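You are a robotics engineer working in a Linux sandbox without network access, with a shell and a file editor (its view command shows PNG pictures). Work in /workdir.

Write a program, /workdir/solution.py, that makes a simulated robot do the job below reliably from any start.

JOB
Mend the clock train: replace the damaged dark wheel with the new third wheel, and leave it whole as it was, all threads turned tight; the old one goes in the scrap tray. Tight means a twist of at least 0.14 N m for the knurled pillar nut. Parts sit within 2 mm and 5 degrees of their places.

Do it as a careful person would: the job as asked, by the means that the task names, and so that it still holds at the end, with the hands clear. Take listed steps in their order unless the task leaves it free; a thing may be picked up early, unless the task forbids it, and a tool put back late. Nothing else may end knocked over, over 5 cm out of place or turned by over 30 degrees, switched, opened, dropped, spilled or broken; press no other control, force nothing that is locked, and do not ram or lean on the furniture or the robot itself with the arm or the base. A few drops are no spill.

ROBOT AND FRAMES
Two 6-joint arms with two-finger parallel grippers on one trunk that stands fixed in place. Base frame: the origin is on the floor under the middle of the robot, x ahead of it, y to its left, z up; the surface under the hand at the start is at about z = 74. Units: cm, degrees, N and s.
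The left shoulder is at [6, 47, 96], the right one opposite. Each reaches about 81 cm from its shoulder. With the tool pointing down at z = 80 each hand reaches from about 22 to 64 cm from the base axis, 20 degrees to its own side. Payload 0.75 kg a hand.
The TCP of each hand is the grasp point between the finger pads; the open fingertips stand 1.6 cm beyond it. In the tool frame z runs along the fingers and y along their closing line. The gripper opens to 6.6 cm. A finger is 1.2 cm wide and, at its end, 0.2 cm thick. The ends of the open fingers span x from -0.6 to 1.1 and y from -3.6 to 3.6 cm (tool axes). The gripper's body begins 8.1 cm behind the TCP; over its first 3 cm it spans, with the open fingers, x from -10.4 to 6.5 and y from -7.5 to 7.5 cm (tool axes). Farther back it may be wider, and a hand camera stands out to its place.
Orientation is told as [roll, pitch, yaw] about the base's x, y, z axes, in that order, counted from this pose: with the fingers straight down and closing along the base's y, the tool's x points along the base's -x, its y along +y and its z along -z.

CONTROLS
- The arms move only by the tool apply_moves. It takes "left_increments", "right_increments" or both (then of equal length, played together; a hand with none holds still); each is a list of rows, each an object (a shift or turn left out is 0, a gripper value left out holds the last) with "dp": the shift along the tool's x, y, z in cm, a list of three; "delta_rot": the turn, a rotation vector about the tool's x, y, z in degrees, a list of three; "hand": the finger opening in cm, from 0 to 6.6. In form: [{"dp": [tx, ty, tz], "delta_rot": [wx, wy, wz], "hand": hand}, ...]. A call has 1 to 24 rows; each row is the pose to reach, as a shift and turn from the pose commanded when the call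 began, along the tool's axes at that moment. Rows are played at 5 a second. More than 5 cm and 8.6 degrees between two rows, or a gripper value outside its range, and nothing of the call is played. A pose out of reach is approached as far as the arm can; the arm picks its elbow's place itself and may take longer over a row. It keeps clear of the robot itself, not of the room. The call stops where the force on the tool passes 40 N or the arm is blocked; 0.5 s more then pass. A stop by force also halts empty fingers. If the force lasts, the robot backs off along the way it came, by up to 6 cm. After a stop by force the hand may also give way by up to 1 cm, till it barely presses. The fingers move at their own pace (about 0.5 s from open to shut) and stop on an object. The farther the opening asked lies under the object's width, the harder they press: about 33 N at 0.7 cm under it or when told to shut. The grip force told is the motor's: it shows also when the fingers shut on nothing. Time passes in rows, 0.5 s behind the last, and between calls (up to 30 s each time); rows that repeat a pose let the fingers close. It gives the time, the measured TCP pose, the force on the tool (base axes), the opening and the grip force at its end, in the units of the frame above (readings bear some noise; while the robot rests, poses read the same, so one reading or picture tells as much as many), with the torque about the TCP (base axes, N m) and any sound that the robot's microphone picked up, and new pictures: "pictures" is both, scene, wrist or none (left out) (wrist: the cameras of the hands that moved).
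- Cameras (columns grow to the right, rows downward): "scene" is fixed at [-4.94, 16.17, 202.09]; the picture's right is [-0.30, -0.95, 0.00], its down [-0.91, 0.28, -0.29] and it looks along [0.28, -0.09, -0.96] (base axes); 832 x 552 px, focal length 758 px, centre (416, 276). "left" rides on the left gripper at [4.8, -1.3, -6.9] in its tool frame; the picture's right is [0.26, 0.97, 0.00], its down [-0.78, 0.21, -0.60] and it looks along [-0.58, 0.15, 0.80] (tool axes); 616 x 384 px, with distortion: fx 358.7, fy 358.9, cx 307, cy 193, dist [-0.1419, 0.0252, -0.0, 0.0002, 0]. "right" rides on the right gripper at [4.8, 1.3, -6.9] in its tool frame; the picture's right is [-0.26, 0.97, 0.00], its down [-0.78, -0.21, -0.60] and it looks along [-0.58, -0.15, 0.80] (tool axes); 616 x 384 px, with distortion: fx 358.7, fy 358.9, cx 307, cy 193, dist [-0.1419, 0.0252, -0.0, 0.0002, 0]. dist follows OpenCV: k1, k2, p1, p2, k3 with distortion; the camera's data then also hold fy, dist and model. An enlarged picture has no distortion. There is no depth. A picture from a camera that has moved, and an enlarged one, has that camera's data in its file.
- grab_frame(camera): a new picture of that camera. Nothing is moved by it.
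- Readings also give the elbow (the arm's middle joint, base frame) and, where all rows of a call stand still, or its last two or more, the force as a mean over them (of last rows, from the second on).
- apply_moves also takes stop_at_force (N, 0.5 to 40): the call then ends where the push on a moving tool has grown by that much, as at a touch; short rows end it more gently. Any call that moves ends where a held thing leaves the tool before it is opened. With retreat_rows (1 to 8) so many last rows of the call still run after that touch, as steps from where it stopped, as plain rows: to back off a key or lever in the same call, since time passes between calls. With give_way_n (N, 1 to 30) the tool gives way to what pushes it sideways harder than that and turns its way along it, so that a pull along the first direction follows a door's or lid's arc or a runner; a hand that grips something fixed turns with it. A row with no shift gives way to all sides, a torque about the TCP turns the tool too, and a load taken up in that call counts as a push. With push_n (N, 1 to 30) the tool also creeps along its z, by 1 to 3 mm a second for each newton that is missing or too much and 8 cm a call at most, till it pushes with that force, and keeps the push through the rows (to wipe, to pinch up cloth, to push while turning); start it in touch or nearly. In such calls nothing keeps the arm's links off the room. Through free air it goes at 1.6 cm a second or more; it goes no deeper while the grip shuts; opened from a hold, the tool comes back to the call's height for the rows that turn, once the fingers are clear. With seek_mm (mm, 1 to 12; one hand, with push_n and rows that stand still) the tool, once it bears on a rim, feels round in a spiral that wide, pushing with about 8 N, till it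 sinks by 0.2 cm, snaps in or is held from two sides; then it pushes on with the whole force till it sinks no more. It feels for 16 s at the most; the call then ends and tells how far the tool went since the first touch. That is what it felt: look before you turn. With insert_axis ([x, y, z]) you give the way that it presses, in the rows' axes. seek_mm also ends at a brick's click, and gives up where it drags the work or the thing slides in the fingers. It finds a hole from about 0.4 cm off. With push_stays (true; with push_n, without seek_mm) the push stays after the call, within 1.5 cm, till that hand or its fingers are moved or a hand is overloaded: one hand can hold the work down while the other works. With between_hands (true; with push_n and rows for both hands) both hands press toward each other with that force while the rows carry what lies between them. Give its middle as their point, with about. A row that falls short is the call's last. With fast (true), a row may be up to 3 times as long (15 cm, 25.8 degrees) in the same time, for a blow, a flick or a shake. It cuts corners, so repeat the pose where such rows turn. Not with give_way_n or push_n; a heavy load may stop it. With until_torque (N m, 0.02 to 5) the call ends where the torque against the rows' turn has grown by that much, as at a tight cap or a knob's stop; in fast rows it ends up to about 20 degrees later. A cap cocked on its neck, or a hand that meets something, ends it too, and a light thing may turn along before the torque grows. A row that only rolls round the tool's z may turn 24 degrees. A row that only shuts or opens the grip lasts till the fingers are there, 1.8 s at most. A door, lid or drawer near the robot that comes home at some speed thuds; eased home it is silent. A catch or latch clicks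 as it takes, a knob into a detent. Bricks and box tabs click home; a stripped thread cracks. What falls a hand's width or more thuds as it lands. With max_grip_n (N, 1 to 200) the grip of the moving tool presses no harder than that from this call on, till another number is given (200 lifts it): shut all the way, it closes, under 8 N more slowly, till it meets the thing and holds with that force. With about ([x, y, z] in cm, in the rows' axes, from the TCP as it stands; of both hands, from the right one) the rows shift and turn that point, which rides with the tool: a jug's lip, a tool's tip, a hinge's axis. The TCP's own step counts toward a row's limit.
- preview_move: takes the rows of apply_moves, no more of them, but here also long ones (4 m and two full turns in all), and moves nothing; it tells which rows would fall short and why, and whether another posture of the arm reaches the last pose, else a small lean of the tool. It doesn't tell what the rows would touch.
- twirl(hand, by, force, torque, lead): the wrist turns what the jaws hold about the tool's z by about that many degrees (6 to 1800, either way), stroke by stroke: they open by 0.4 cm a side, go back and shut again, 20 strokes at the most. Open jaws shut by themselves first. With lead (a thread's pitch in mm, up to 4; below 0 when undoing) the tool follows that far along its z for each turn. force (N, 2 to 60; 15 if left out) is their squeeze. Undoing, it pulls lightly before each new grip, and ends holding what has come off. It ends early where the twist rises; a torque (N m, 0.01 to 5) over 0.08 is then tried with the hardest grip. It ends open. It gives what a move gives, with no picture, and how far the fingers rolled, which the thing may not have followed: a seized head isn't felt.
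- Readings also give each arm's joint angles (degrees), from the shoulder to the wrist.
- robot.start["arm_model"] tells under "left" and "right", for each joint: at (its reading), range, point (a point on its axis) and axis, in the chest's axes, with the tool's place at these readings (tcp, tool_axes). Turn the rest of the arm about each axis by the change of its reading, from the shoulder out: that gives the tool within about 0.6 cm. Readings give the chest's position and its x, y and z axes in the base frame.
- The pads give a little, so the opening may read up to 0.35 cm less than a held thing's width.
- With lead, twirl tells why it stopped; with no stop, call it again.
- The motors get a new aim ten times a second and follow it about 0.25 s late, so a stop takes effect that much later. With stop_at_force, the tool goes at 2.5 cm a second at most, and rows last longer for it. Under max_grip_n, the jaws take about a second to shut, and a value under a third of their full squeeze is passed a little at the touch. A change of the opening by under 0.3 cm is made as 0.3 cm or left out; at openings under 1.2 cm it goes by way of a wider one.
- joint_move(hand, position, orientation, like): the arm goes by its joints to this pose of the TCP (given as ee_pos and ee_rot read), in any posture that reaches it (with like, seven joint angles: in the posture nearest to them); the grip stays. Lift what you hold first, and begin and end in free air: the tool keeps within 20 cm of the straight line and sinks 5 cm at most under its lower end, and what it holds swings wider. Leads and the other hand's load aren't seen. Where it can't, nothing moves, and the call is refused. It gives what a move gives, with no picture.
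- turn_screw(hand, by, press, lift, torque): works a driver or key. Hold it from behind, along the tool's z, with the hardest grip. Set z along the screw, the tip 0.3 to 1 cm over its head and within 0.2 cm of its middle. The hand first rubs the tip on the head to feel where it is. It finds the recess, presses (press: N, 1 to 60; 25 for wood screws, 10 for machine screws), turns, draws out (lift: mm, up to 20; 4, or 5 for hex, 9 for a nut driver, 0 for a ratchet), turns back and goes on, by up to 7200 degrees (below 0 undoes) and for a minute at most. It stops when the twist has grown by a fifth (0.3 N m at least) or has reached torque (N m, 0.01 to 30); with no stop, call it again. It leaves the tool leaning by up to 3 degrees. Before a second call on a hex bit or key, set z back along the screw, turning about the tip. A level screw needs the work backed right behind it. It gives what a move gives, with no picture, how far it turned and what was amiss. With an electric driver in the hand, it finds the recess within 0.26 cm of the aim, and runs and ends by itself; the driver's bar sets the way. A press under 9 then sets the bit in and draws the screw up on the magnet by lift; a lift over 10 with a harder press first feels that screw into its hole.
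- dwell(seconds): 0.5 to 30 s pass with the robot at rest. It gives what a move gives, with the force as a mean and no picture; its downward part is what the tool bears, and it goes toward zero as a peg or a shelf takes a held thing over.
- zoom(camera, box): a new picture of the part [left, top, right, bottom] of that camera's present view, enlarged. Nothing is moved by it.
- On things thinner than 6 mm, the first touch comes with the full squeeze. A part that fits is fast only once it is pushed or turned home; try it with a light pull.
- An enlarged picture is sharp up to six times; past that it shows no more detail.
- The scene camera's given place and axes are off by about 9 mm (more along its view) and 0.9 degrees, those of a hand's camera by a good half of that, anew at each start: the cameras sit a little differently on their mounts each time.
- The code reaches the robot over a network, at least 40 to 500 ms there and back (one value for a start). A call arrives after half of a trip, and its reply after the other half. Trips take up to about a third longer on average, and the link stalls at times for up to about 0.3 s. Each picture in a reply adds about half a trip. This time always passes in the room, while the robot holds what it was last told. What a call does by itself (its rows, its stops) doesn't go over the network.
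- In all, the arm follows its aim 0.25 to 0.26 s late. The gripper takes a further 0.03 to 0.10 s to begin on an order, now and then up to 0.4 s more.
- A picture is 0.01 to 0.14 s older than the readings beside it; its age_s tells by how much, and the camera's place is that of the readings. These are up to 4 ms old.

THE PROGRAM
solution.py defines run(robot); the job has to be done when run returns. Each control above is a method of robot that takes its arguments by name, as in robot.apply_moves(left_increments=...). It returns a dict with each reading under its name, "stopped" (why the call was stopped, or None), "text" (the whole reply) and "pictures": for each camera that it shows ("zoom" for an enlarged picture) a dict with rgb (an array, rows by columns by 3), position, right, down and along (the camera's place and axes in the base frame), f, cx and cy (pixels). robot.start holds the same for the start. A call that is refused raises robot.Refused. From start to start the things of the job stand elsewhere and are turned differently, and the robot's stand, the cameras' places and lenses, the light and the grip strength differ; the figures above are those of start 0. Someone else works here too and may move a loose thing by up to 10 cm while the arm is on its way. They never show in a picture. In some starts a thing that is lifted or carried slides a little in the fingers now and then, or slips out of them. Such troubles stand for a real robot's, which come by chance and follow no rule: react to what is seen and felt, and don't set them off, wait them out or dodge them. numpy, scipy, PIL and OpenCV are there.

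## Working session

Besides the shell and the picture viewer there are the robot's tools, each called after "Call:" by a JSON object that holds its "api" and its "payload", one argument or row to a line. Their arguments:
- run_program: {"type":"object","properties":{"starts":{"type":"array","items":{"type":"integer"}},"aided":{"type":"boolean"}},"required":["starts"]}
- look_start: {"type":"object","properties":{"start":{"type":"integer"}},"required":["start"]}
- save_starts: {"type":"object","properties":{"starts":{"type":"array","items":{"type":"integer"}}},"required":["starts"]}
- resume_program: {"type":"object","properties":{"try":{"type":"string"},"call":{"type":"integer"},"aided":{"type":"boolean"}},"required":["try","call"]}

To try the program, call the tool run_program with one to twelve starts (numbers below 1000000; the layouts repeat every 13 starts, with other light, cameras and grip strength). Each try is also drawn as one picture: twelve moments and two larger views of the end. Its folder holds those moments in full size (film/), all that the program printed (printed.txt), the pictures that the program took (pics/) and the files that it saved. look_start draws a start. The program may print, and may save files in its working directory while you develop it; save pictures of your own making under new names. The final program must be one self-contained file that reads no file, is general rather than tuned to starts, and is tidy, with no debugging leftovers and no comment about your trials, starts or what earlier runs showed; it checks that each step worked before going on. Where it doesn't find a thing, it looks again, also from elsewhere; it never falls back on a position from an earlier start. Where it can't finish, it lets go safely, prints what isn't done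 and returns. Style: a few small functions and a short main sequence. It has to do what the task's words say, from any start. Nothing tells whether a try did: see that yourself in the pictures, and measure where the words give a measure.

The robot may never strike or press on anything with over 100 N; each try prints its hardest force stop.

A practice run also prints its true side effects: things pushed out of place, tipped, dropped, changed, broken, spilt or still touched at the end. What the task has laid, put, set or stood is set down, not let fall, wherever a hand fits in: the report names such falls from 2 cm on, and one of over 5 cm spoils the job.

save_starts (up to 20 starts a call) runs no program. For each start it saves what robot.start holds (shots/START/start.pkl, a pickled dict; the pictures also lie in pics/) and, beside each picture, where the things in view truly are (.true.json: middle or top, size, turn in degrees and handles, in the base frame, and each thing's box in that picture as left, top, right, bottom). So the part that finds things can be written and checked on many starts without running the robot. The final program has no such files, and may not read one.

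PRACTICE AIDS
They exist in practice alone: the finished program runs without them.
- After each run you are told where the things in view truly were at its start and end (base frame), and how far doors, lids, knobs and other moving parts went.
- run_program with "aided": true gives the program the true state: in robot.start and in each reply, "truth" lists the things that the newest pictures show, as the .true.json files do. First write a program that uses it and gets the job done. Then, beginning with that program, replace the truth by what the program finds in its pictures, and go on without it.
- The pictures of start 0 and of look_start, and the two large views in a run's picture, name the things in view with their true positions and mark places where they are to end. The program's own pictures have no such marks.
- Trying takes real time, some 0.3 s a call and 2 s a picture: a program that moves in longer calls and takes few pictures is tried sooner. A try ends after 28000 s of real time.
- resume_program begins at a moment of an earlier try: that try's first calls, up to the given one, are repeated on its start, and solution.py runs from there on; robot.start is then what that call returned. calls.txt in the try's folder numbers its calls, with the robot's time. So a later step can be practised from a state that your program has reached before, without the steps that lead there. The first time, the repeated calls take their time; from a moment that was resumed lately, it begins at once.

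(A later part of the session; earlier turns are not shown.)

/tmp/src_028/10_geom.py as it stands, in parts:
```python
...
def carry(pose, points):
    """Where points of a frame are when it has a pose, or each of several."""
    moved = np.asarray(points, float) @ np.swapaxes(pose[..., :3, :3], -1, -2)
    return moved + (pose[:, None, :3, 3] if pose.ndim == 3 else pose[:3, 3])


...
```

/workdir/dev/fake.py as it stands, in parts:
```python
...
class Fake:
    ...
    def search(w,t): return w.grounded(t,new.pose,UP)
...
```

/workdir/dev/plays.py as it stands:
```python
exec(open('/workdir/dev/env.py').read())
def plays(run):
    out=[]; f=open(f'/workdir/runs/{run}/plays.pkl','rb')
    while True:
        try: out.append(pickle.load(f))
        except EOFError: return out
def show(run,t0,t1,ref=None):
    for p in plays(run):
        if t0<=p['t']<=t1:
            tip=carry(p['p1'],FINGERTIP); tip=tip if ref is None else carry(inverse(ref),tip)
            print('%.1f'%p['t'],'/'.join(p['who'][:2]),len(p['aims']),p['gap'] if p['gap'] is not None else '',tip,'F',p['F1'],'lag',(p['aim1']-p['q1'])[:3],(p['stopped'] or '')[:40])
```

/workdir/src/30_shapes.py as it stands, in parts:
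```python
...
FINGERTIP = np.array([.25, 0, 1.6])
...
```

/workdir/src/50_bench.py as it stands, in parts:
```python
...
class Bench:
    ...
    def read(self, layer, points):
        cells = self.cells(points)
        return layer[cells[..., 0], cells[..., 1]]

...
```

View /tmp/a.png

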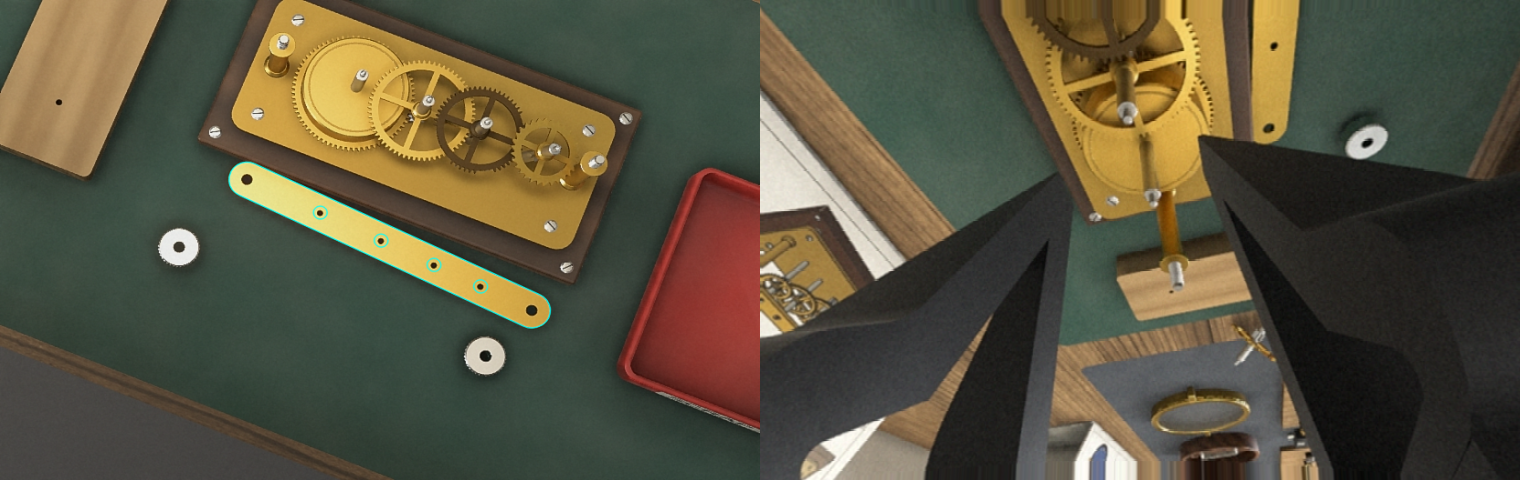

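```bash
cd /workdir && cat > /tmp/a.py <<'E'
import glob,re,numpy as np
from collections import Counter
cnt=Counter()
for f in sorted(glob.glob('/workdir/runs/0[23][048]_start*/log.txt')):
    step='';n=0
    for l in open(f):
        if l.startswith('== '): step=' '.join(l.split()[1:3]); n=0
        if 'PECK' in l or 'SEEK' in l: n=-99
        if l.startswith('  gauge') and n>=0:
            d=np.array(re.search(r'\[(.*?)\]',l)[1].split(),float); e=re.search(r'err\(tool\) \[(.*?)\]',l); e=np.array(e[1].split(),float) if e else np.zeros(3); n+=1; cnt[step.split()[1]]+=1
            if np.linalg.norm(d[:3])>(.45 if n==1 else .22) or np.linalg.norm(e)>.5: print(f.split('/')[-2],step,n,l.split()[1],d[:3],d[4],'err',e)
print(cnt)
E
python3 /tmp/a.py | cut -c1-130; for s in 34 42; do awk '/== take_out first/{f=1} f' runs/030_start$s/log.txt | grep -v "spot.*False\|rest\|stay" | cut -c1-130 | sed 's/  */ /g' > /tmp/l$s; grep -n Trying /tmp/l$s | head -3; done; head -22 /tmp/l34
```

```text
024_start15 fit new 1 True [ 0.19 -0.02 -0.44] 0.63 err [-0.13 -0.17  0.42]
024_start15 fit new 2 True [-0.02 -0.    0.05] -0.07 err [-0.24  0.51  0.36]
024_start19 fit escape 2 True [-0.18 -0.02  0.22] -1.67 err [ 0.31  0.04 -0.12]
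024_start21 take_out escape 2 True [ 0.36  0.05 -0.24] 5.59 err [ 0.01 -0.01  0.1 ]
024_start22 take_out first 1 False [0. 0. 0.] 0.0 err [-0.19 -0.04 -0.54]
024_start22 take_out first 2 False [0. 0. 0.] 0.0 err [-0.24 -0.01 -0.57]
024_start23 take_out escape 2 True [ 0.2   0.02 -0.09] 3.93 err [0.16 0.09 0.07]
024_start25 take_out escape 2 True [ 0.36 -0.04 -0.13] 3.86 err [0.05 0.02 0.17]
028_start16 fit escape 2 True [-0.3   0.    0.19] -4.74 err [0.13 0.05 0.04]
028_start17 fit train 1 False [0. 0. 0.] 0.0 err [-5.68  0.03  0.  ]
028_start17 fit train 2 False [0. 0. 0.] 0.0 err [-5.6  -0.08  0.16]
028_start17 fit train 3 False [0. 0. 0.] 0.0 err [-5.6  -0.03  0.21]
028_start20 take_out escape 1 True [ 0.34  0.07 -0.38] 4.63 err [-0.08 -0.05  0.13]
028_start20 fit new 2 True [-0.37  0.01  0.16] -4.64 err [-0.04 -0.02  0.27]
030_start32 take_out first 1 True [-0.11  0.03 -0.07] 0.0 err [ 0.26 -0.14 -0.41]
030_start32 fit escape 2 True [-0.24  0.01  0.07] -3.14 err [0.07 0.08 0.01]
030_start35 take_out escape 1 True [ 0.4   0.03 -0.46] 4.65 err [-0.21 -0.01  0.36]
030_start36 fit escape 2 True [-0.12  0.01  0.2 ] -1.41 err [ 0.09  0.13 -0.03]
030_start37 fit escape 2 True [-0.17 -0.    0.14] -2.03 err [0.07 0.02 0.08]
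030_start39 fit train 2 True [ 0.13  0.02 -0.68] 0.64 err [ 0.04  0.09 -0.03]
030_start41 fit new 2 True [ 0.25 -0.02 -0.06] 0.25 err [ 0.04 -0.09  0.12]
030_start42 take_out first 1 False [0. 0. 0.] 0.0 err [0.24 0.   0.52]
Counter({'escape': 116, 'train': 113, 'second': 110, 'first': 108, 'new': 101, 'damaged': 40})
38:Trying again: the first pillar nut is not between the fingers.
47:Trying again: the first pillar nut is not between the fingers.
58:Trying again: the first pillar nut slipped out of the fingers.
73:Trying again: the first pillar nut is not between the fingers.
83:Trying again: the first pillar nut is not between the fingers.
== take_out first pillar nut t 24.2 16:22
 sight k6 r t 33.0 True [-0.01 -0.07 -0.01 -0.25 -0.18 -0.07] sup 0.74 n 233 sd [0.04 0.03 0.04]
 sight k7 r t 34.7 True [-0.02 0. -0.02 0.01 0.02 0.01] sup 0.85 n 48 sd [0.08 0.08 0.09]
 settle False [-0.04 -0.04 0.07] [-0.15 0.24 -0.02] dt 2.3
 stroke t 42.6 turns 0.15 rise 0.02 before 0.09 after 0.12 [ 0.02 -0. ] F [-5.2 -3.5 0.4] Tz -0.06 2.04 32.7 -0.01>-0.00
 settle True [-0.16 0.04 -0.14] [-0.01 0.12 0.05] dt 0.0
 stroke t 48.4 turns 0.51 rise 0.05 before -0.14 after -0.18 [ 0.19 -0.05] F [ 1.6 -0.4 7.9] Tz 0.03 2.06 32.8 0.04>0.02
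 settle True [-0.05 -0.03 -0.16] [-0.13 0.29 -0.1 ] dt 0.8
 stroke t 54.6 turns 0.88 rise 0.09 before -0.16 after -0.13 [ 0.07 -0.05] F [-6.8 -4.5 0.9] Tz -0.04 2.09 33.1 -0.04>-0.02
 settle True [-0.15 -0.03 -0.11] [-0.09 0.39 -0.1 ] dt 0.0
 stroke t 60.0 turns 1.24 rise 0.12 before -0.11 after -0.12 [ 0.14 -0.1 ] F [-7.6 -5.5 -0.4] Tz -0.08 2.03 33.4 -0.01>-0.01
 settle False [ 0.08 0.06 -0.26] [ 0.09 -0.14 0.11] dt 1.5
 stroke t 67.1 turns 1.60 rise 0.16 before -0.26 after -0.27 [0.03 0.1 ] F [-5. -2.4 -0.3] Tz -0.03 2.06 33.2 0.00>0.00
 settle True [-0.07 -0.06 0.07] [-0.17 0.21 0. ] dt 0.0
 stroke t 72.6 turns 1.96 rise 0.20 before 0.07 after 0.08 [ 0.01 -0.08] F [-7.5 -4.5 0.7] Tz -0.07 2.09 32.9 -0.00>-0.00
 settle True [-0.13 0.12 -0.06] [ 0.07 0.08 -0.22] dt 0.0
 stroke t 78.2 turns 2.32 rise 0.23 before -0.06 after -0.05 [0.18 0.04] F [-6.3 -4.5 -0.2] Tz -0.03 2.03 32.8 -0.01>-0.00
 settle True [0.04 0.04 0.04] [ 0.26 -0.22 0.06] dt 0.0
 stroke t 83.8 turns 2.68 rise 0.27 before 0.04 after 0.04 [-0.02 0.06] F [-6.4 -3. 0.6] Tz -0.06 2.07 33.2 -0.03>-0.02
 settle False [ 0.08 0.01 -0.04] [ 0.18 -0.17 0.24] dt 1.8
 stroke t 91.0 turns 3.04 rise 0.30 before -0.04 after -0.19 [-0.05 0.05] F [-5.5 -1.8 1.1] Tz -0.05 2.07 32.8 -0.02>-0.02
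 settle True [-0.04 -0.02 0.12] [ 0.13 -0.04 0.11] dt 0.8
```

```bash
cd /workdir && sed -n '31,56p' /tmp/l34 | cut -c1-125; echo; sed -n '46,84p' /tmp/l42 | cut -c1-125
```

```text
 stroke t 119.6 turns 4.85 rise 0.49 before 0.17 after 0.09 [-0.05 -0.04] F [-8.4 -6.2 1. ] Tz -0.03 2.09 32.4 0.03>0.02
 settle True [-0.03 0.02 0.04] [0.18 0.05 0.11] dt 0.0
 stroke t 125.2 turns 5.21 rise 0.52 before 0.04 after 0.06 [0.03 0. ] F [-9.7 -6.9 1.1] Tz -0.09 2.04 32.8 0.00>0.00
 settle True [-0.06 -0.13 -0.19] [-0.3 0.16 -0.12] dt 0.0
 stroke t 130.7 turns 5.58 rise 0.56 before -0.19 after -0.14 [ 0.03 -0.14] F [-6.7 -3.6 -0.1] Tz -0.04 2.04 33.2 0.01>0.01
 settle False [0.17 0.11 0.8 ] [ 0.14 -0.7 -0.18] dt 1.9
 stroke t 138.3 turns 5.94 rise 0.59 before 0.80 after 0.85 [-0.29 0.18] F [-9. -5.2 4.3] Tz -0.03 0.0 23.2 0.01>0.01
Trying again: the first pillar nut is not between the fingers.
 sight k20 r t 184.3 True [-0.02 -0.01 0. -0.07 -0.07 -0.04] sup 0.76 n 206 sd [0.03 0.03 0.04]
 sight k21 r t 186.0 True [-0. -0.01 -0. -0.01 0.04 -0.01] sup 0.85 n 22 sd [0.09 0.09 0.14]
 settle False [0.11 0.05 0.4 ] [ 0.07 -0.09 0.16] dt 2.2
 stroke t 194.1 turns 0.15 rise 0.02 before 0.42 after 0.43 [-0.27 -0. ] F [-12. -7.6 2.2] Tz -0.05 2.04 32.7 -0.00>0.00
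 settle True [ 0.11 0.14 -0.19] [ 0.35 -0.2 -0.04] dt 0.8
 stroke t 200.4 turns 0.51 rise 0.05 before -0.19 after 0.56 [0.03 0.18] F [-6.8 -4.4 -0.4] Tz -0.03 2.03 32.8 0.46>0.24
 settle False [-0.08 -0.04 -0.03] [-0.06 -0.02 -0.31] dt 1.6
 stroke t 207.8 turns 0.88 rise 0.09 before -0.03 after -0.36 [ 0.06 -0.07] F [-9.3 -4.7 -4.6] Tz -0.23 0.56 33.0 0.46>0.24
Trying again: the first pillar nut is not between the fingers.
 sight k34 r t 253.9 True [ 0.16 0. 0.01 -0.06 -0.02 -0.02] sup 0.75 n 217 sd [0.04 0.03 0.04]
 sight k35 r t 255.7 True [ 0.01 0.03 0.01 0.07 -0.03 0.01] sup 0.88 n 29 sd [0.09 0.09 0.13]
 settle False [-0.02 -0.03 -0.04] [ 0. 0.3 -0.13] dt 2.5
 sight k36 r t 266.2 True [-0.01 -0.02 -0.01 -0.05 0.05 -0.06] sup 0.76 n 221 sd [0.03 0.03 0.04]
 sight k37 r t 267.9 True [ 0.01 0.01 0. 0.03 -0.03 0.03] sup 0.90 n 26 sd [0.09 0.09 0.13]
 settle True [0.04 0.06 0.06] [ 0.15 0.06 -0.08] dt 0.8
 sight k38 r t 277.4 True [-0.01 -0. -0.01 0. 0.01 -0. ] sup 0.75 n 224 sd [0.03 0.03 0.04]
 sight k39 r t 279.1 True [-0.01 0. -0. 0.02 0.04 0. ] sup 0.91 n 29 sd [0.09 0.09 0.13]
 settle False [0.01 0.03 0.03] [-0.15 -0.27 -0.04] dt 2.3

 settle True [-0.07 0.15 0.02] [-0.17 0.21 0.25] dt 0.0
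 stroke t 145.8 turns 5.96 rise 0.60 before 0.02 after -0.08 [0.06 0.13] F [-6.7 -2.5 1.1] Tz -0.07 2.05 32.9 -0.00>-0.00
 pull False ['0.04/-4N', '0.16/-16N', '0.09/7N']
 settle True [-0.02 -0. -0.02] [-0.03 -0.33 0.23] dt 0.0
 stroke t 154.0 turns 6.23 rise 0.60 before -0.02 after -0.05 [ 0.03 -0.01] F [-6.6 -2.6 1. ] Tz -0.07 2.03 33.4 -0.03>-0.02
 pull False ['0.06/-12N', '0.00/6N']
 settle True [ 0.04 -0. -0.12] [ 0.05 0.37 -0.03] dt 0.0
 stroke t 160.8 turns 6.51 rise 0.60 before -0.12 after -0.17 [0.04 0. ] F [-6.3 -1.5 0.4] Tz -0.1 2.04 32.9 -0.00>-0.00
 pull True ['0.03/-7N', '0.04/-8N', '0.57/-16N']
 sight k8 r t 164.9 True [ 0.01 -0.05 -0. -0.06 -0.01 0.01] sup 0.55 n 30 sd [0.03 0.06 0.06]
 gauge False [0. 0. 0. 0. 0. 0.] at [ 0.14 -0. 2.2 ] tilt 0.3 err(tool) [0.24 0. 0.52] tilt 0
 >> stopped in row 3 (right hand): the held thing left the tool
Trying again: the first pillar nut slipped out of the fingers.
 sight k21 r t 210.7 True [ 0. -0. -0.02 0.01 0.03 0.07] sup 0.82 n 172 sd [0.06 0.05 0.06]
 sight k22 r t 212.8 False [-0.02 0.01 0.01 0.02 -0.02 -0.04] sup 0.00 n 0 sd [0.16 0.16 0.16]
 settle False [ 0.13 -0.13 -0.03] [-0.27 -0.18 -0.18] dt 2.2
 stroke t 220.3 turns 0.13 rise 0.01 before -0.04 after -0.04 [ 0.01 -0.02] F [-6.8 -2.5 1.3] Tz -0.05 2.05 33.2 -0.05>-0.01
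 settle True [-0.11 0.02 -0.04] [-0.05 0.25 -0.29] dt 0.9
 stroke t 226.5 turns 0.41 rise 0.04 before -0.04 after -0.07 [ 0.11 -0. ] F [-4.9 -4.7 1.8] Tz 0.03 2.05 32.6 0.05>0.03
 settle True [ 0.06 0.1 -0.05] [ 0. -0.02 0.35] dt 0.0
 stroke t 231.2 turns 0.68 rise 0.07 before -0.05 after -0.16 [-0.01 0.11] F [-5.5 -2.1 0.5] Tz -0.34 2.05 33.0 -0.03>-0.02
 settle True [-0.14 -0.02 -0.03] [ 0.07 -0.27 0.1 ] dt 0.0
 >> stopped in row 7 (right hand): the held thing left the tool
 settle False [ 2.25 -2.72 0.47] [-0.18 -0.84 -3.03] dt 1.6
 stroke t 241.0 turns 0.95 rise 0.09 before -0.03 after 0.47 [ 0.12 -0.05] F [10.5 -2.1 6.6] Tz -0.14 3.22 0.1 -0.03>-0.02
 settle False [ 2.3 -2.63 0.49] [ 0.06 -0.9 -2.86] dt 1.5
 stroke t 246.3 turns 1.23 rise 0.12 before 0.49 after 0.32 [-2.53 -2.09] F [ 0.4 -3.5 2.2] Tz -0.15 0.0 22.9 -0.03>-0.02
Trying again: the first pillar nut is not between the fingers.
 sight k35 r t 290.6 True [ 0. -0.03 -0.06 -0.04 0.05 0. ] sup 0.75 n 170 sd [0.06 0.04 0.06]
 sight k36 r t 292.7 False [-0.01 0.01 0.03 0.03 -0.02 0.01] sup 1.00 n 5 sd [0.12 0.12 0.14]
 settle False [-0.33 1.32 1.55] [ 1.6 -1.48 0.91] dt 2.3
 sight k37 r t 303.4 True [ 0.04 -0.01 -0.02 -0.08 -0.04 0.01] sup 0.79 n 201 sd [0.04 0.03 0.05]
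 sight k38 r t 305.5 False [-0.02 0.01 0.02 0.07 0.02 0.01] sup 0.88 n 7 sd [0.12 0.12 0.13]
 settle False [-0.1 -0.07 -0.2 ] [-0.23 0.3 0.28] dt 2.5
 stroke t 313.0 turns 0.13 rise 0.01 before -0.18 after -0.23 [ 0.21 -0.02] F [-7.8 -4.9 3.5] Tz -0.09 2.03 32.9 -0.04>-0.01
 settle False [-1.35 1.08 -0.47] [-0.11 0.92 1.37] dt 1.7
 stroke t 319.6 turns 0.41 rise 0.04 before -0.47 after -0.41 [1.47 0.89] F [-18.9 -8.2 4.8] Tz -0.39 0.0 24.9 -0.04>-0.01
Trying again: the first pillar nut is not between the fingers.
 >> stops so far: 1, the hardest at 47 N | stopped in row 1 (right hand): the force on the tool passed its limit at 47 N (the
```

```bash
cd /workdir && grep -h "pull" runs/02[48]_start{15,16,20,21,22,23,28,29}/log.txt runs/030_start{33,34,35,36,41,42}/log.txt 2>/dev/null | sed "s/[][',]//g; s/ *pull //" | sort | awk '{printf "%s | ", $0} NR%4==0{print ""}' | cut -c1-200; sed -n 1,12p dev/plot.py | cut -c1-200; cat > /tmp/a.py <<'E'
exec(open('/workdir/dev/plays.py').read())
P=plays('030_start34')
for p in P:
    if 130<p['t']<139 or 184<p['t']<194: print('%.1f'%p['t'],p['who'][0],len(p['aims']),'daim',(p['aims'][-1]-p['aim0'])[:3],'dq',(p['q1']-p['q0'])[:3],'lag',(p['aim1']-p['q1'])[:3],'est',p['lag'][:,1],p['lag'][:,2],'z %.2f'%carry(p['p1'],FINGERTIP)[2])
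E
python3 /tmp/a.py
```

```text
False -0.00/-10N 0.00/-5N | False -0.00/-6N 0.07/-16N 0.04/-1N | False -0.01/-7N 0.01/-14N -0.00/0N | False 0.01/-12N -0.00/-3N | 
False 0.01/-13N -0.01/1N | False 0.01/-7N 0.11/-14N 0.08/-1N | False 0.01/-9N 0.03/-16N 0.02/-1N | False 0.02/-10N -0.01/-1N | 
False 0.02/-19N 0.01/3N | False 0.03/-10N 0.01/1N | False 0.03/-10N 0.03/-7N | False 0.03/-11N 0.03/2N | 
False 0.03/-19N 0.02/2N | False 0.03/-6N 0.08/-12N 0.04/2N | False 0.04/-12N -0.01/-0N | False 0.04/-12N 0.03/2N | 
False 0.04/-14N 0.02/-0N | False 0.04/-17N 0.05/6N | False 0.04/-4N 0.16/-16N 0.09/7N | False 0.04/-9N -0.01/6N | 
False 0.05/-12N 0.02/0N | False 0.05/-15N 0.01/1N | False 0.05/-17N 0.02/-0N | False 0.05/-18N 0.05/9N | 
False 0.05/-21N 0.03/-3N | False 0.06/-12N 0.00/6N | False 0.06/-17N 0.02/-1N | False 0.07/-11N 0.10/1N | 
False 0.07/-12N 0.03/6N | False 0.08/-10N 0.06/-2N | False 0.08/-15N 0.04/7N | False 0.09/-12N 0.11/-2N | 
False 0.11/-16N 0.09/-1N | False 0.12/-11N 0.07/0N | False 0.13/-12N 0.14/2N | False 0.13/-17N 0.11/2N | 
False 0.17/-16N 0.17/10N | False 0.17/-7N 0.29/-8N 0.33/-11N 0.34/0N | False 0.18/-14N 0.13/8N | False 0.25/-10N 0.25/1N | 
True 0.01/-7N 0.11/-8N 2.19/0N | True 0.03/-7N 0.04/-8N 0.57/-16N | True 0.08/-3N 0.76/-2N | True 0.23/-6N 0.92/-1N | 
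True 0.24/-2N 0.64/-3N | True 0.25/-2N 0.84/-2N | True 0.28/-2N 0.55/-2N | True 0.31/-3N 0.90/-3N | 
True 0.34/-3N 1.20/-4N | True 0.40/-3N 0.95/-1N | True 0.43/-3N 0.78/-2N | True 0.45/-3N 1.23/-3N | 
True 0.53/-3N | True 0.59/-2N | True 0.59/-3N | True 0.74/-2N | 
True 0.80/-2N | True 0.87/-2N | True 0.87/-2N | True 0.88/-2N | 
True 0.89/-1N | True 0.89/-3N | True 0.89/-3N | True 0.90/-3N | 
True 0.92/-1N | True 0.94/-1N | True 0.96/-2N | True 0.98/-3N | 
True 0.99/-2N | True 0.99/-2N | True 1.01/-2N | True 1.01/-2N | 
True 1.02/-3N | True 1.03/-2N | True 1.07/-3N | True 1.12/-2N | 
True 1.16/-2N | True 1.16/-2N | True 1.20/-2N | True 1.21/-3N | 
True 1.48/-2N | 
import numpy as np, cv2
COL=[(200,0,0),(0,0,220),(0,150,0),(0,150,200),(150,0,150),(0,0,0)]
def plot(panels,name,w=1000,h=150):
    ims=[]
    for ser in panels:
        im=np.full((h,w,3),255,np.uint8)
        ser=[(np.arange(len(s)),np.array(s)) if not isinstance(s,tuple) else (np.array(s[0]),np.array(s[1])) for s in ser]
        x0=min(s[0].min() for s in ser);x1=max(s[0].max() for s in ser);y0=min(s[1].min() for s in ser);y1=max(s[1].max() for s in ser)+1e-9
        for i,(x,y) in enumerate(ser):
            P=np.c_[60+(x-x0)/(x1-x0)*(w-70),h-8-(y-y0)/(y1-y0)*(h-16)].astype(np.int32)
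            cv2.polylines(im,[P],False,COL[i%6],1,cv2.LINE_AA)
            for p in P: cv2.circle(im,tuple(map(int,p)),2,COL[i%6],-1)
130.7 swing 10 daim [ 9.95  4.61 -9.1 ] dq [ 9.36  3.78 -7.99] lag [ 0.15  0.03 -2.22] est [-1.58  0.11] [-2.73 -1.75] z 83.19
133.6 settle 1 daim [-0.24 -0.84  1.17] dq [0.01 0.52 0.9 ] lag [-0.11 -1.33 -1.95] est [-1.66  0.03] [-2.43 -1.45] z 82.17
134.6 settle 1 daim [ 0.01 -1.07 -0.11] dq [-0.02 -0.58 -1.86] lag [-0.07 -1.83 -0.2 ] est [-1.66  0.03] [-2.51 -1.63] z 83.79
135.5 swing 10 daim [-9.78 -2.8   8.18] dq [-9.21 -4.77  9.26] lag [-0.64  0.15 -1.29] est [-1.72  0.  ] [-2.51 -1.63] z 83.88
138.3 grip 2 daim [0. 0. 0.] dq [-0.09  0.6  -1.42] lag [-0.55 -0.45  0.13] est [-1.72  0.  ] [-2.51 -1.63] z 84.00
184.3 travel 5 daim [  0.46  10.88 -20.1 ] dq [  0.18  10.79 -19.07] lag [-0.08 -0.79 -0.74] est [-1.9  -0.42] [-2.33 -1.21] z 87.41
186.0 line 3 daim [0.29 1.49 2.02] dq [-0.01  1.48  1.26] lag [ 0.22 -0.79  0.02] est [-1.9  -0.42] [-2.33 -1.21] z 85.25
187.3 line 5 daim [-0.1   1.38  2.21] dq [0.01 1.05 2.6 ] lag [ 0.12 -0.46 -0.37] est [-1.95 -0.55] [-2.24 -1.  ] z 82.90
188.9 settle 1 daim [-0.22 -0.79  0.16] dq [-0.02  0.08 -0.08] lag [-0.08 -1.33 -0.13] est [-1.95 -0.55] [-2.24 -1.  ] z 82.87
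189.6 settle 1 daim [-0.02  0.08  0.05] dq [0.02 0.   0.67] lag [-0.11 -1.25 -0.75] est [-1.95 -0.55] [-2.15 -0.79] z 82.50
190.4 settle 1 daim [ 0.02  0.   -0.71] dq [ 0.01 -0.05 -0.62] lag [-0.1  -1.2  -0.84] est [-1.95 -0.55] [-2.14 -0.77] z 82.83
191.1 grip 2 daim [0. 0. 0.] dq [ 0.   -0.07  0.14] lag [-0.1  -1.13 -0.98] est [-1.95 -0.55] [-2.14 -0.77] z 82.85
192.3 swing 6 daim [ -4.26  10.61 -19.96] dq [ -3.77  10.25 -20.07] lag [-0.59 -0.77 -0.87] est [-1.95 -0.55] [-2.14 -0.77] z 82.88
```

```bash
cd /workdir && cat > /tmp/a.py <<'E'
exec(open('/workdir/dev/plays.py').read())
P=plays('030_start34')
for p in P:
    if 33<p['t']<131 and p['who'][0]=='swing' and p['gap']: print('%.0f'%p['t'],'q',p['q1'][:3].round(1),'lag',(p['aim1']-p['q1']),'est3',p['lag'][:,2],'F',p['F1'])
print()
for p in P:
    if 119<p['t']<131 : print('%.0f'%p['t'],p['who'][0],p['gap'],'J3 aims',p['aims'][:,2].round(1),'q %.1f'%p['q1'][2])
E
python3 /tmp/a.py
```

```text
43 q [44.9 64.  27. ] lag [ 0.19  0.02 -2.24 -0.21  0.81  0.02] est3 [-0.96 -0.21] F [-5.6 -5.6  0.2]
48 q [44.8 64.4 26.2] lag [ 0.23 -0.02 -2.18 -0.05  0.75  0.28] est3 [-1.26 -0.51] F [-5.5 -5.9  0.1]
55 q [44.8 64.5 25.7] lag [ 0.22 -0.28 -1.63 -0.36  0.27  0.16] est3 [-1.48 -0.78] F [-5.4 -4.7  0.5]
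60 q [44.8 64.6 25.8] lag [ 0.29 -0.41 -1.75 -0.12  0.29  0.22] est3 [-1.47 -0.76] F [-4.5 -5.7 -0.4]
67 q [44.8 64.5 25.3] lag [ 0.26 -0.51 -1.38 -0.13  0.17  0.33] est3 [-1.52 -0.81] F [-4.7 -5.3 -0.1]
73 q [44.9 64.5 25.5] lag [ 0.12 -0.54 -1.47 -0.2   0.33 -0.08] est3 [-1.36 -0.66] F [-5.4 -5.8  0.2]
78 q [44.8 63.9 26.5] lag [ 0.2   0.01 -2.46 -0.19  1.14 -0.02] est3 [-1.33 -0.63] F [-6.2 -5.9 -0.3]
84 q [44.8 65.  24.5] lag [ 0.23 -0.98 -0.71 -0.23 -0.18  0.14] est3 [-1.63 -0.93] F [-5.2 -4.9  0.9]
91 q [44.8 62.8 27.9] lag [ 0.22  0.78 -3.6   0.01  1.28  0.12] est3 [-1.21 -0.35] F [-4.9 -5.8  0.1]
97 q [44.8 64.1 26.1] lag [ 0.22  0.13 -2.62 -0.18  1.02  0.01] est3 [-1.72 -0.74] F [-6.  -5.8  0.6]
103 q [44.7 64.2 25.8] lag [ 0.37  0.11 -2.58 -0.38  1.1   0.15] est3 [-2.02 -1.04] F [-5.4 -5.7  0.4]
108 q [44.9 64.9 24.2] lag [ 0.2  -0.53 -1.4  -0.18 -0.01  0.09] est3 [-2.22 -1.23] F [-4.7 -5.8  1.1]
114 q [44.8 63.9 25.8] lag [ 0.24  0.21 -2.69 -0.16  0.88  0.03] est3 [-1.92 -0.93] F [-4.8 -5.7  0.5]
120 q [44.8 64.  25.6] lag [ 0.27  0.35 -3.01 -0.36  1.15  0.12] est3 [-2.22 -1.23] F [-5.9 -5.7  1.4]
125 q [44.8 64.4 25.3] lag [ 0.26  0.21 -3.14 -0.16  1.02 -0.04] est3 [-2.52 -1.53] F [-5.5 -4.1  0.4]
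131 q [44.9 64.6 24.1] lag [ 0.15  0.03 -2.22 -0.13  0.72 -0.07] est3 [-2.73 -1.75] F [-4.2 -6.1  0.6]

120 swing 3.3 J3 aims [31.7 42.5 48.4 51.5 52.1 49.2 44.7 36.9 22.6 22.6] q 25.6
122 swing 0 J3 aims [22.6 37.8 45.5 50.  51.8 50.2 47.1 41.2 31.2 31.2] q 32.2
125 swing 3.3 J3 aims [31.2 42.1 48.  51.1 51.7 48.9 44.3 36.6 22.2 22.2] q 25.3
128 swing 0 J3 aims [22.2 37.4 45.2 49.7 51.6 50.  46.9 40.9 30.9 30.9] q 32.0
131 swing 3.3 J3 aims [30.9 41.9 47.8 50.9 51.5 48.6 44.1 36.3 21.8 21.8] q 24.1
```

```bash
cd /workdir && cat > dev/lag.py <<'E'
exec(open('/workdir/dev/plays.py').read())
rows=[]
for s in (30,31,32,33,34,35,36,37,38,39,41,42):
    for p in plays(f'030_start{s}'):
        who=p['who']
        free=who[0] in('travel','settle') or who[0]=='line' and who[1] in('lift','line_up','insert') or who[0]=='swing' and p['gap']==3.3
        if not free or p['stopped']: continue
        A=np.vstack([p['aim0'],p['aims']]); lag=p['aim1']-p['q1']
        for j in (0,1,2):
            d=np.diff(A[:,j]); d=d[np.abs(d)>1e-6]
            if not len(d): continue
            k=len(d)
            while k>0 and d[k-1]*d[-1]>0: k-=1
            run=d[k:].sum(); moved=p['q1'][j]-p['q0'][j]
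            if abs(run)>3 or (who[0]=='settle' and moved*run>0 and abs(moved)>.15):
                q=p['q1']; mom=30*np.sin(np.radians(q[1]))+30*np.sin(np.radians(q[1]+q[2]))
                rows.append((s,p['side']=='left',j,np.sign(run),lag[j],p['lag'][int(run>0),j],q[1],q[2],np.hypot(*(p['p1'][:2,3]-[6,47 if p['side']=='left' else -47])),{'travel':0,'line':1,'settle':2,'swing':3}[who[0]],lag[4],p['part']=='train bridge',p['t']))
R=np.array(rows); np.save('/tmp/lag.npy',R)
for j in (0,1,2):
  for sg in (-1,1):
    for name,kind in (('trav/line',(0,1)),('settle',(2,)),('swing',(3,))):
        o=[]
        for lo,hi in ((15,30),(30,42),(42,60),(60,85),(85,140)):
            m=(R[:,2]==j)&(R[:,3]==sg)&np.isin(R[:,9],kind)&(R[:,7]>=lo)&(R[:,7]<hi)
            o.append('%5.2f~%.2f e%.2f(%3d)'%(R[m,4].mean(),R[m,4].std(),np.sqrt(np.mean((R[m,4]-R[m,5])**2)),m.sum()) if m.sum()>4 else ' '*21)
        if j or kind==(0,1): print('J%d %+d %-9s'%(j+1,sg,name),*o)
E
python3 dev/lag.py
```

```text
J1 -1 trav/line                                                                                                              
J1 +1 trav/line                                                                                                              
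J2 -1 trav/line                                             -2.27~0.38 e0.34( 12) -2.06~0.19 e0.25( 51) -1.81~0.17 e0.29( 69)
J2 -1 settle                          -2.16~0.54 e0.42( 14) -2.27~0.23 e0.17(  9) -2.13~0.20 e0.27( 41) -1.87~0.18 e0.28( 19)
J2 -1 swing                                                                                                                  
J2 +1 trav/line                                             -0.50~0.29 e0.29( 20) -0.50~0.24 e0.27( 89) -0.36~0.24 e0.32( 90)
J2 +1 settle                          -0.53~0.34 e0.26( 13)                       -0.43~0.19 e0.16( 29) -0.42~0.15 e0.13( 14)
J2 +1 swing     -0.40~0.54 e0.56( 42) -0.57~0.36 e0.37(117) -0.35~0.19 e0.19( 23)                                            
J3 -1 trav/line                                             -0.74~0.79 e0.85(  6) -0.99~0.20 e0.28( 15) -1.13~0.22 e0.31(  9)
J3 -1 settle                          -0.85~0.63 e0.55( 18) -0.84~0.79 e0.99( 15) -0.98~0.37 e0.43( 45) -0.95~0.19 e0.22( 20)
J3 -1 swing     -1.59~1.02 e1.02( 42) -1.12~0.69 e0.71(117) -1.73~0.36 e0.36( 23)                                            
J3 +1 trav/line                                             -0.45~0.63 e0.72( 15) -0.19~0.45 e0.54( 60) -0.08~0.37 e0.37( 74)
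J3 +1 settle    -0.84~1.20 e1.10(  6) -0.39~0.68 e0.68( 20)  0.33~0.86 e0.62( 10) -0.17~0.44 e0.46( 39) -0.06~0.23 e0.25( 35)
J3 +1 swing                                                 -0.14~0.23 e0.34(  8) -0.22~0.25 e0.52( 24)                      
```

```bash
cd /workdir; ls; wc -l src/*.py
```

```text
dev
pics
runs
shots
solution.py
src
src_old
start0
  108 src/10_geom.py
  303 src/20_vision.py
  113 src/30_shapes.py
  342 src/40_hand.py
  240 src/50_bench.py
  186 src/60_workshop.py
  126 src/70_plan.py
  311 src/80_steps.py
   81 src/90_main.py
 1810 total
```

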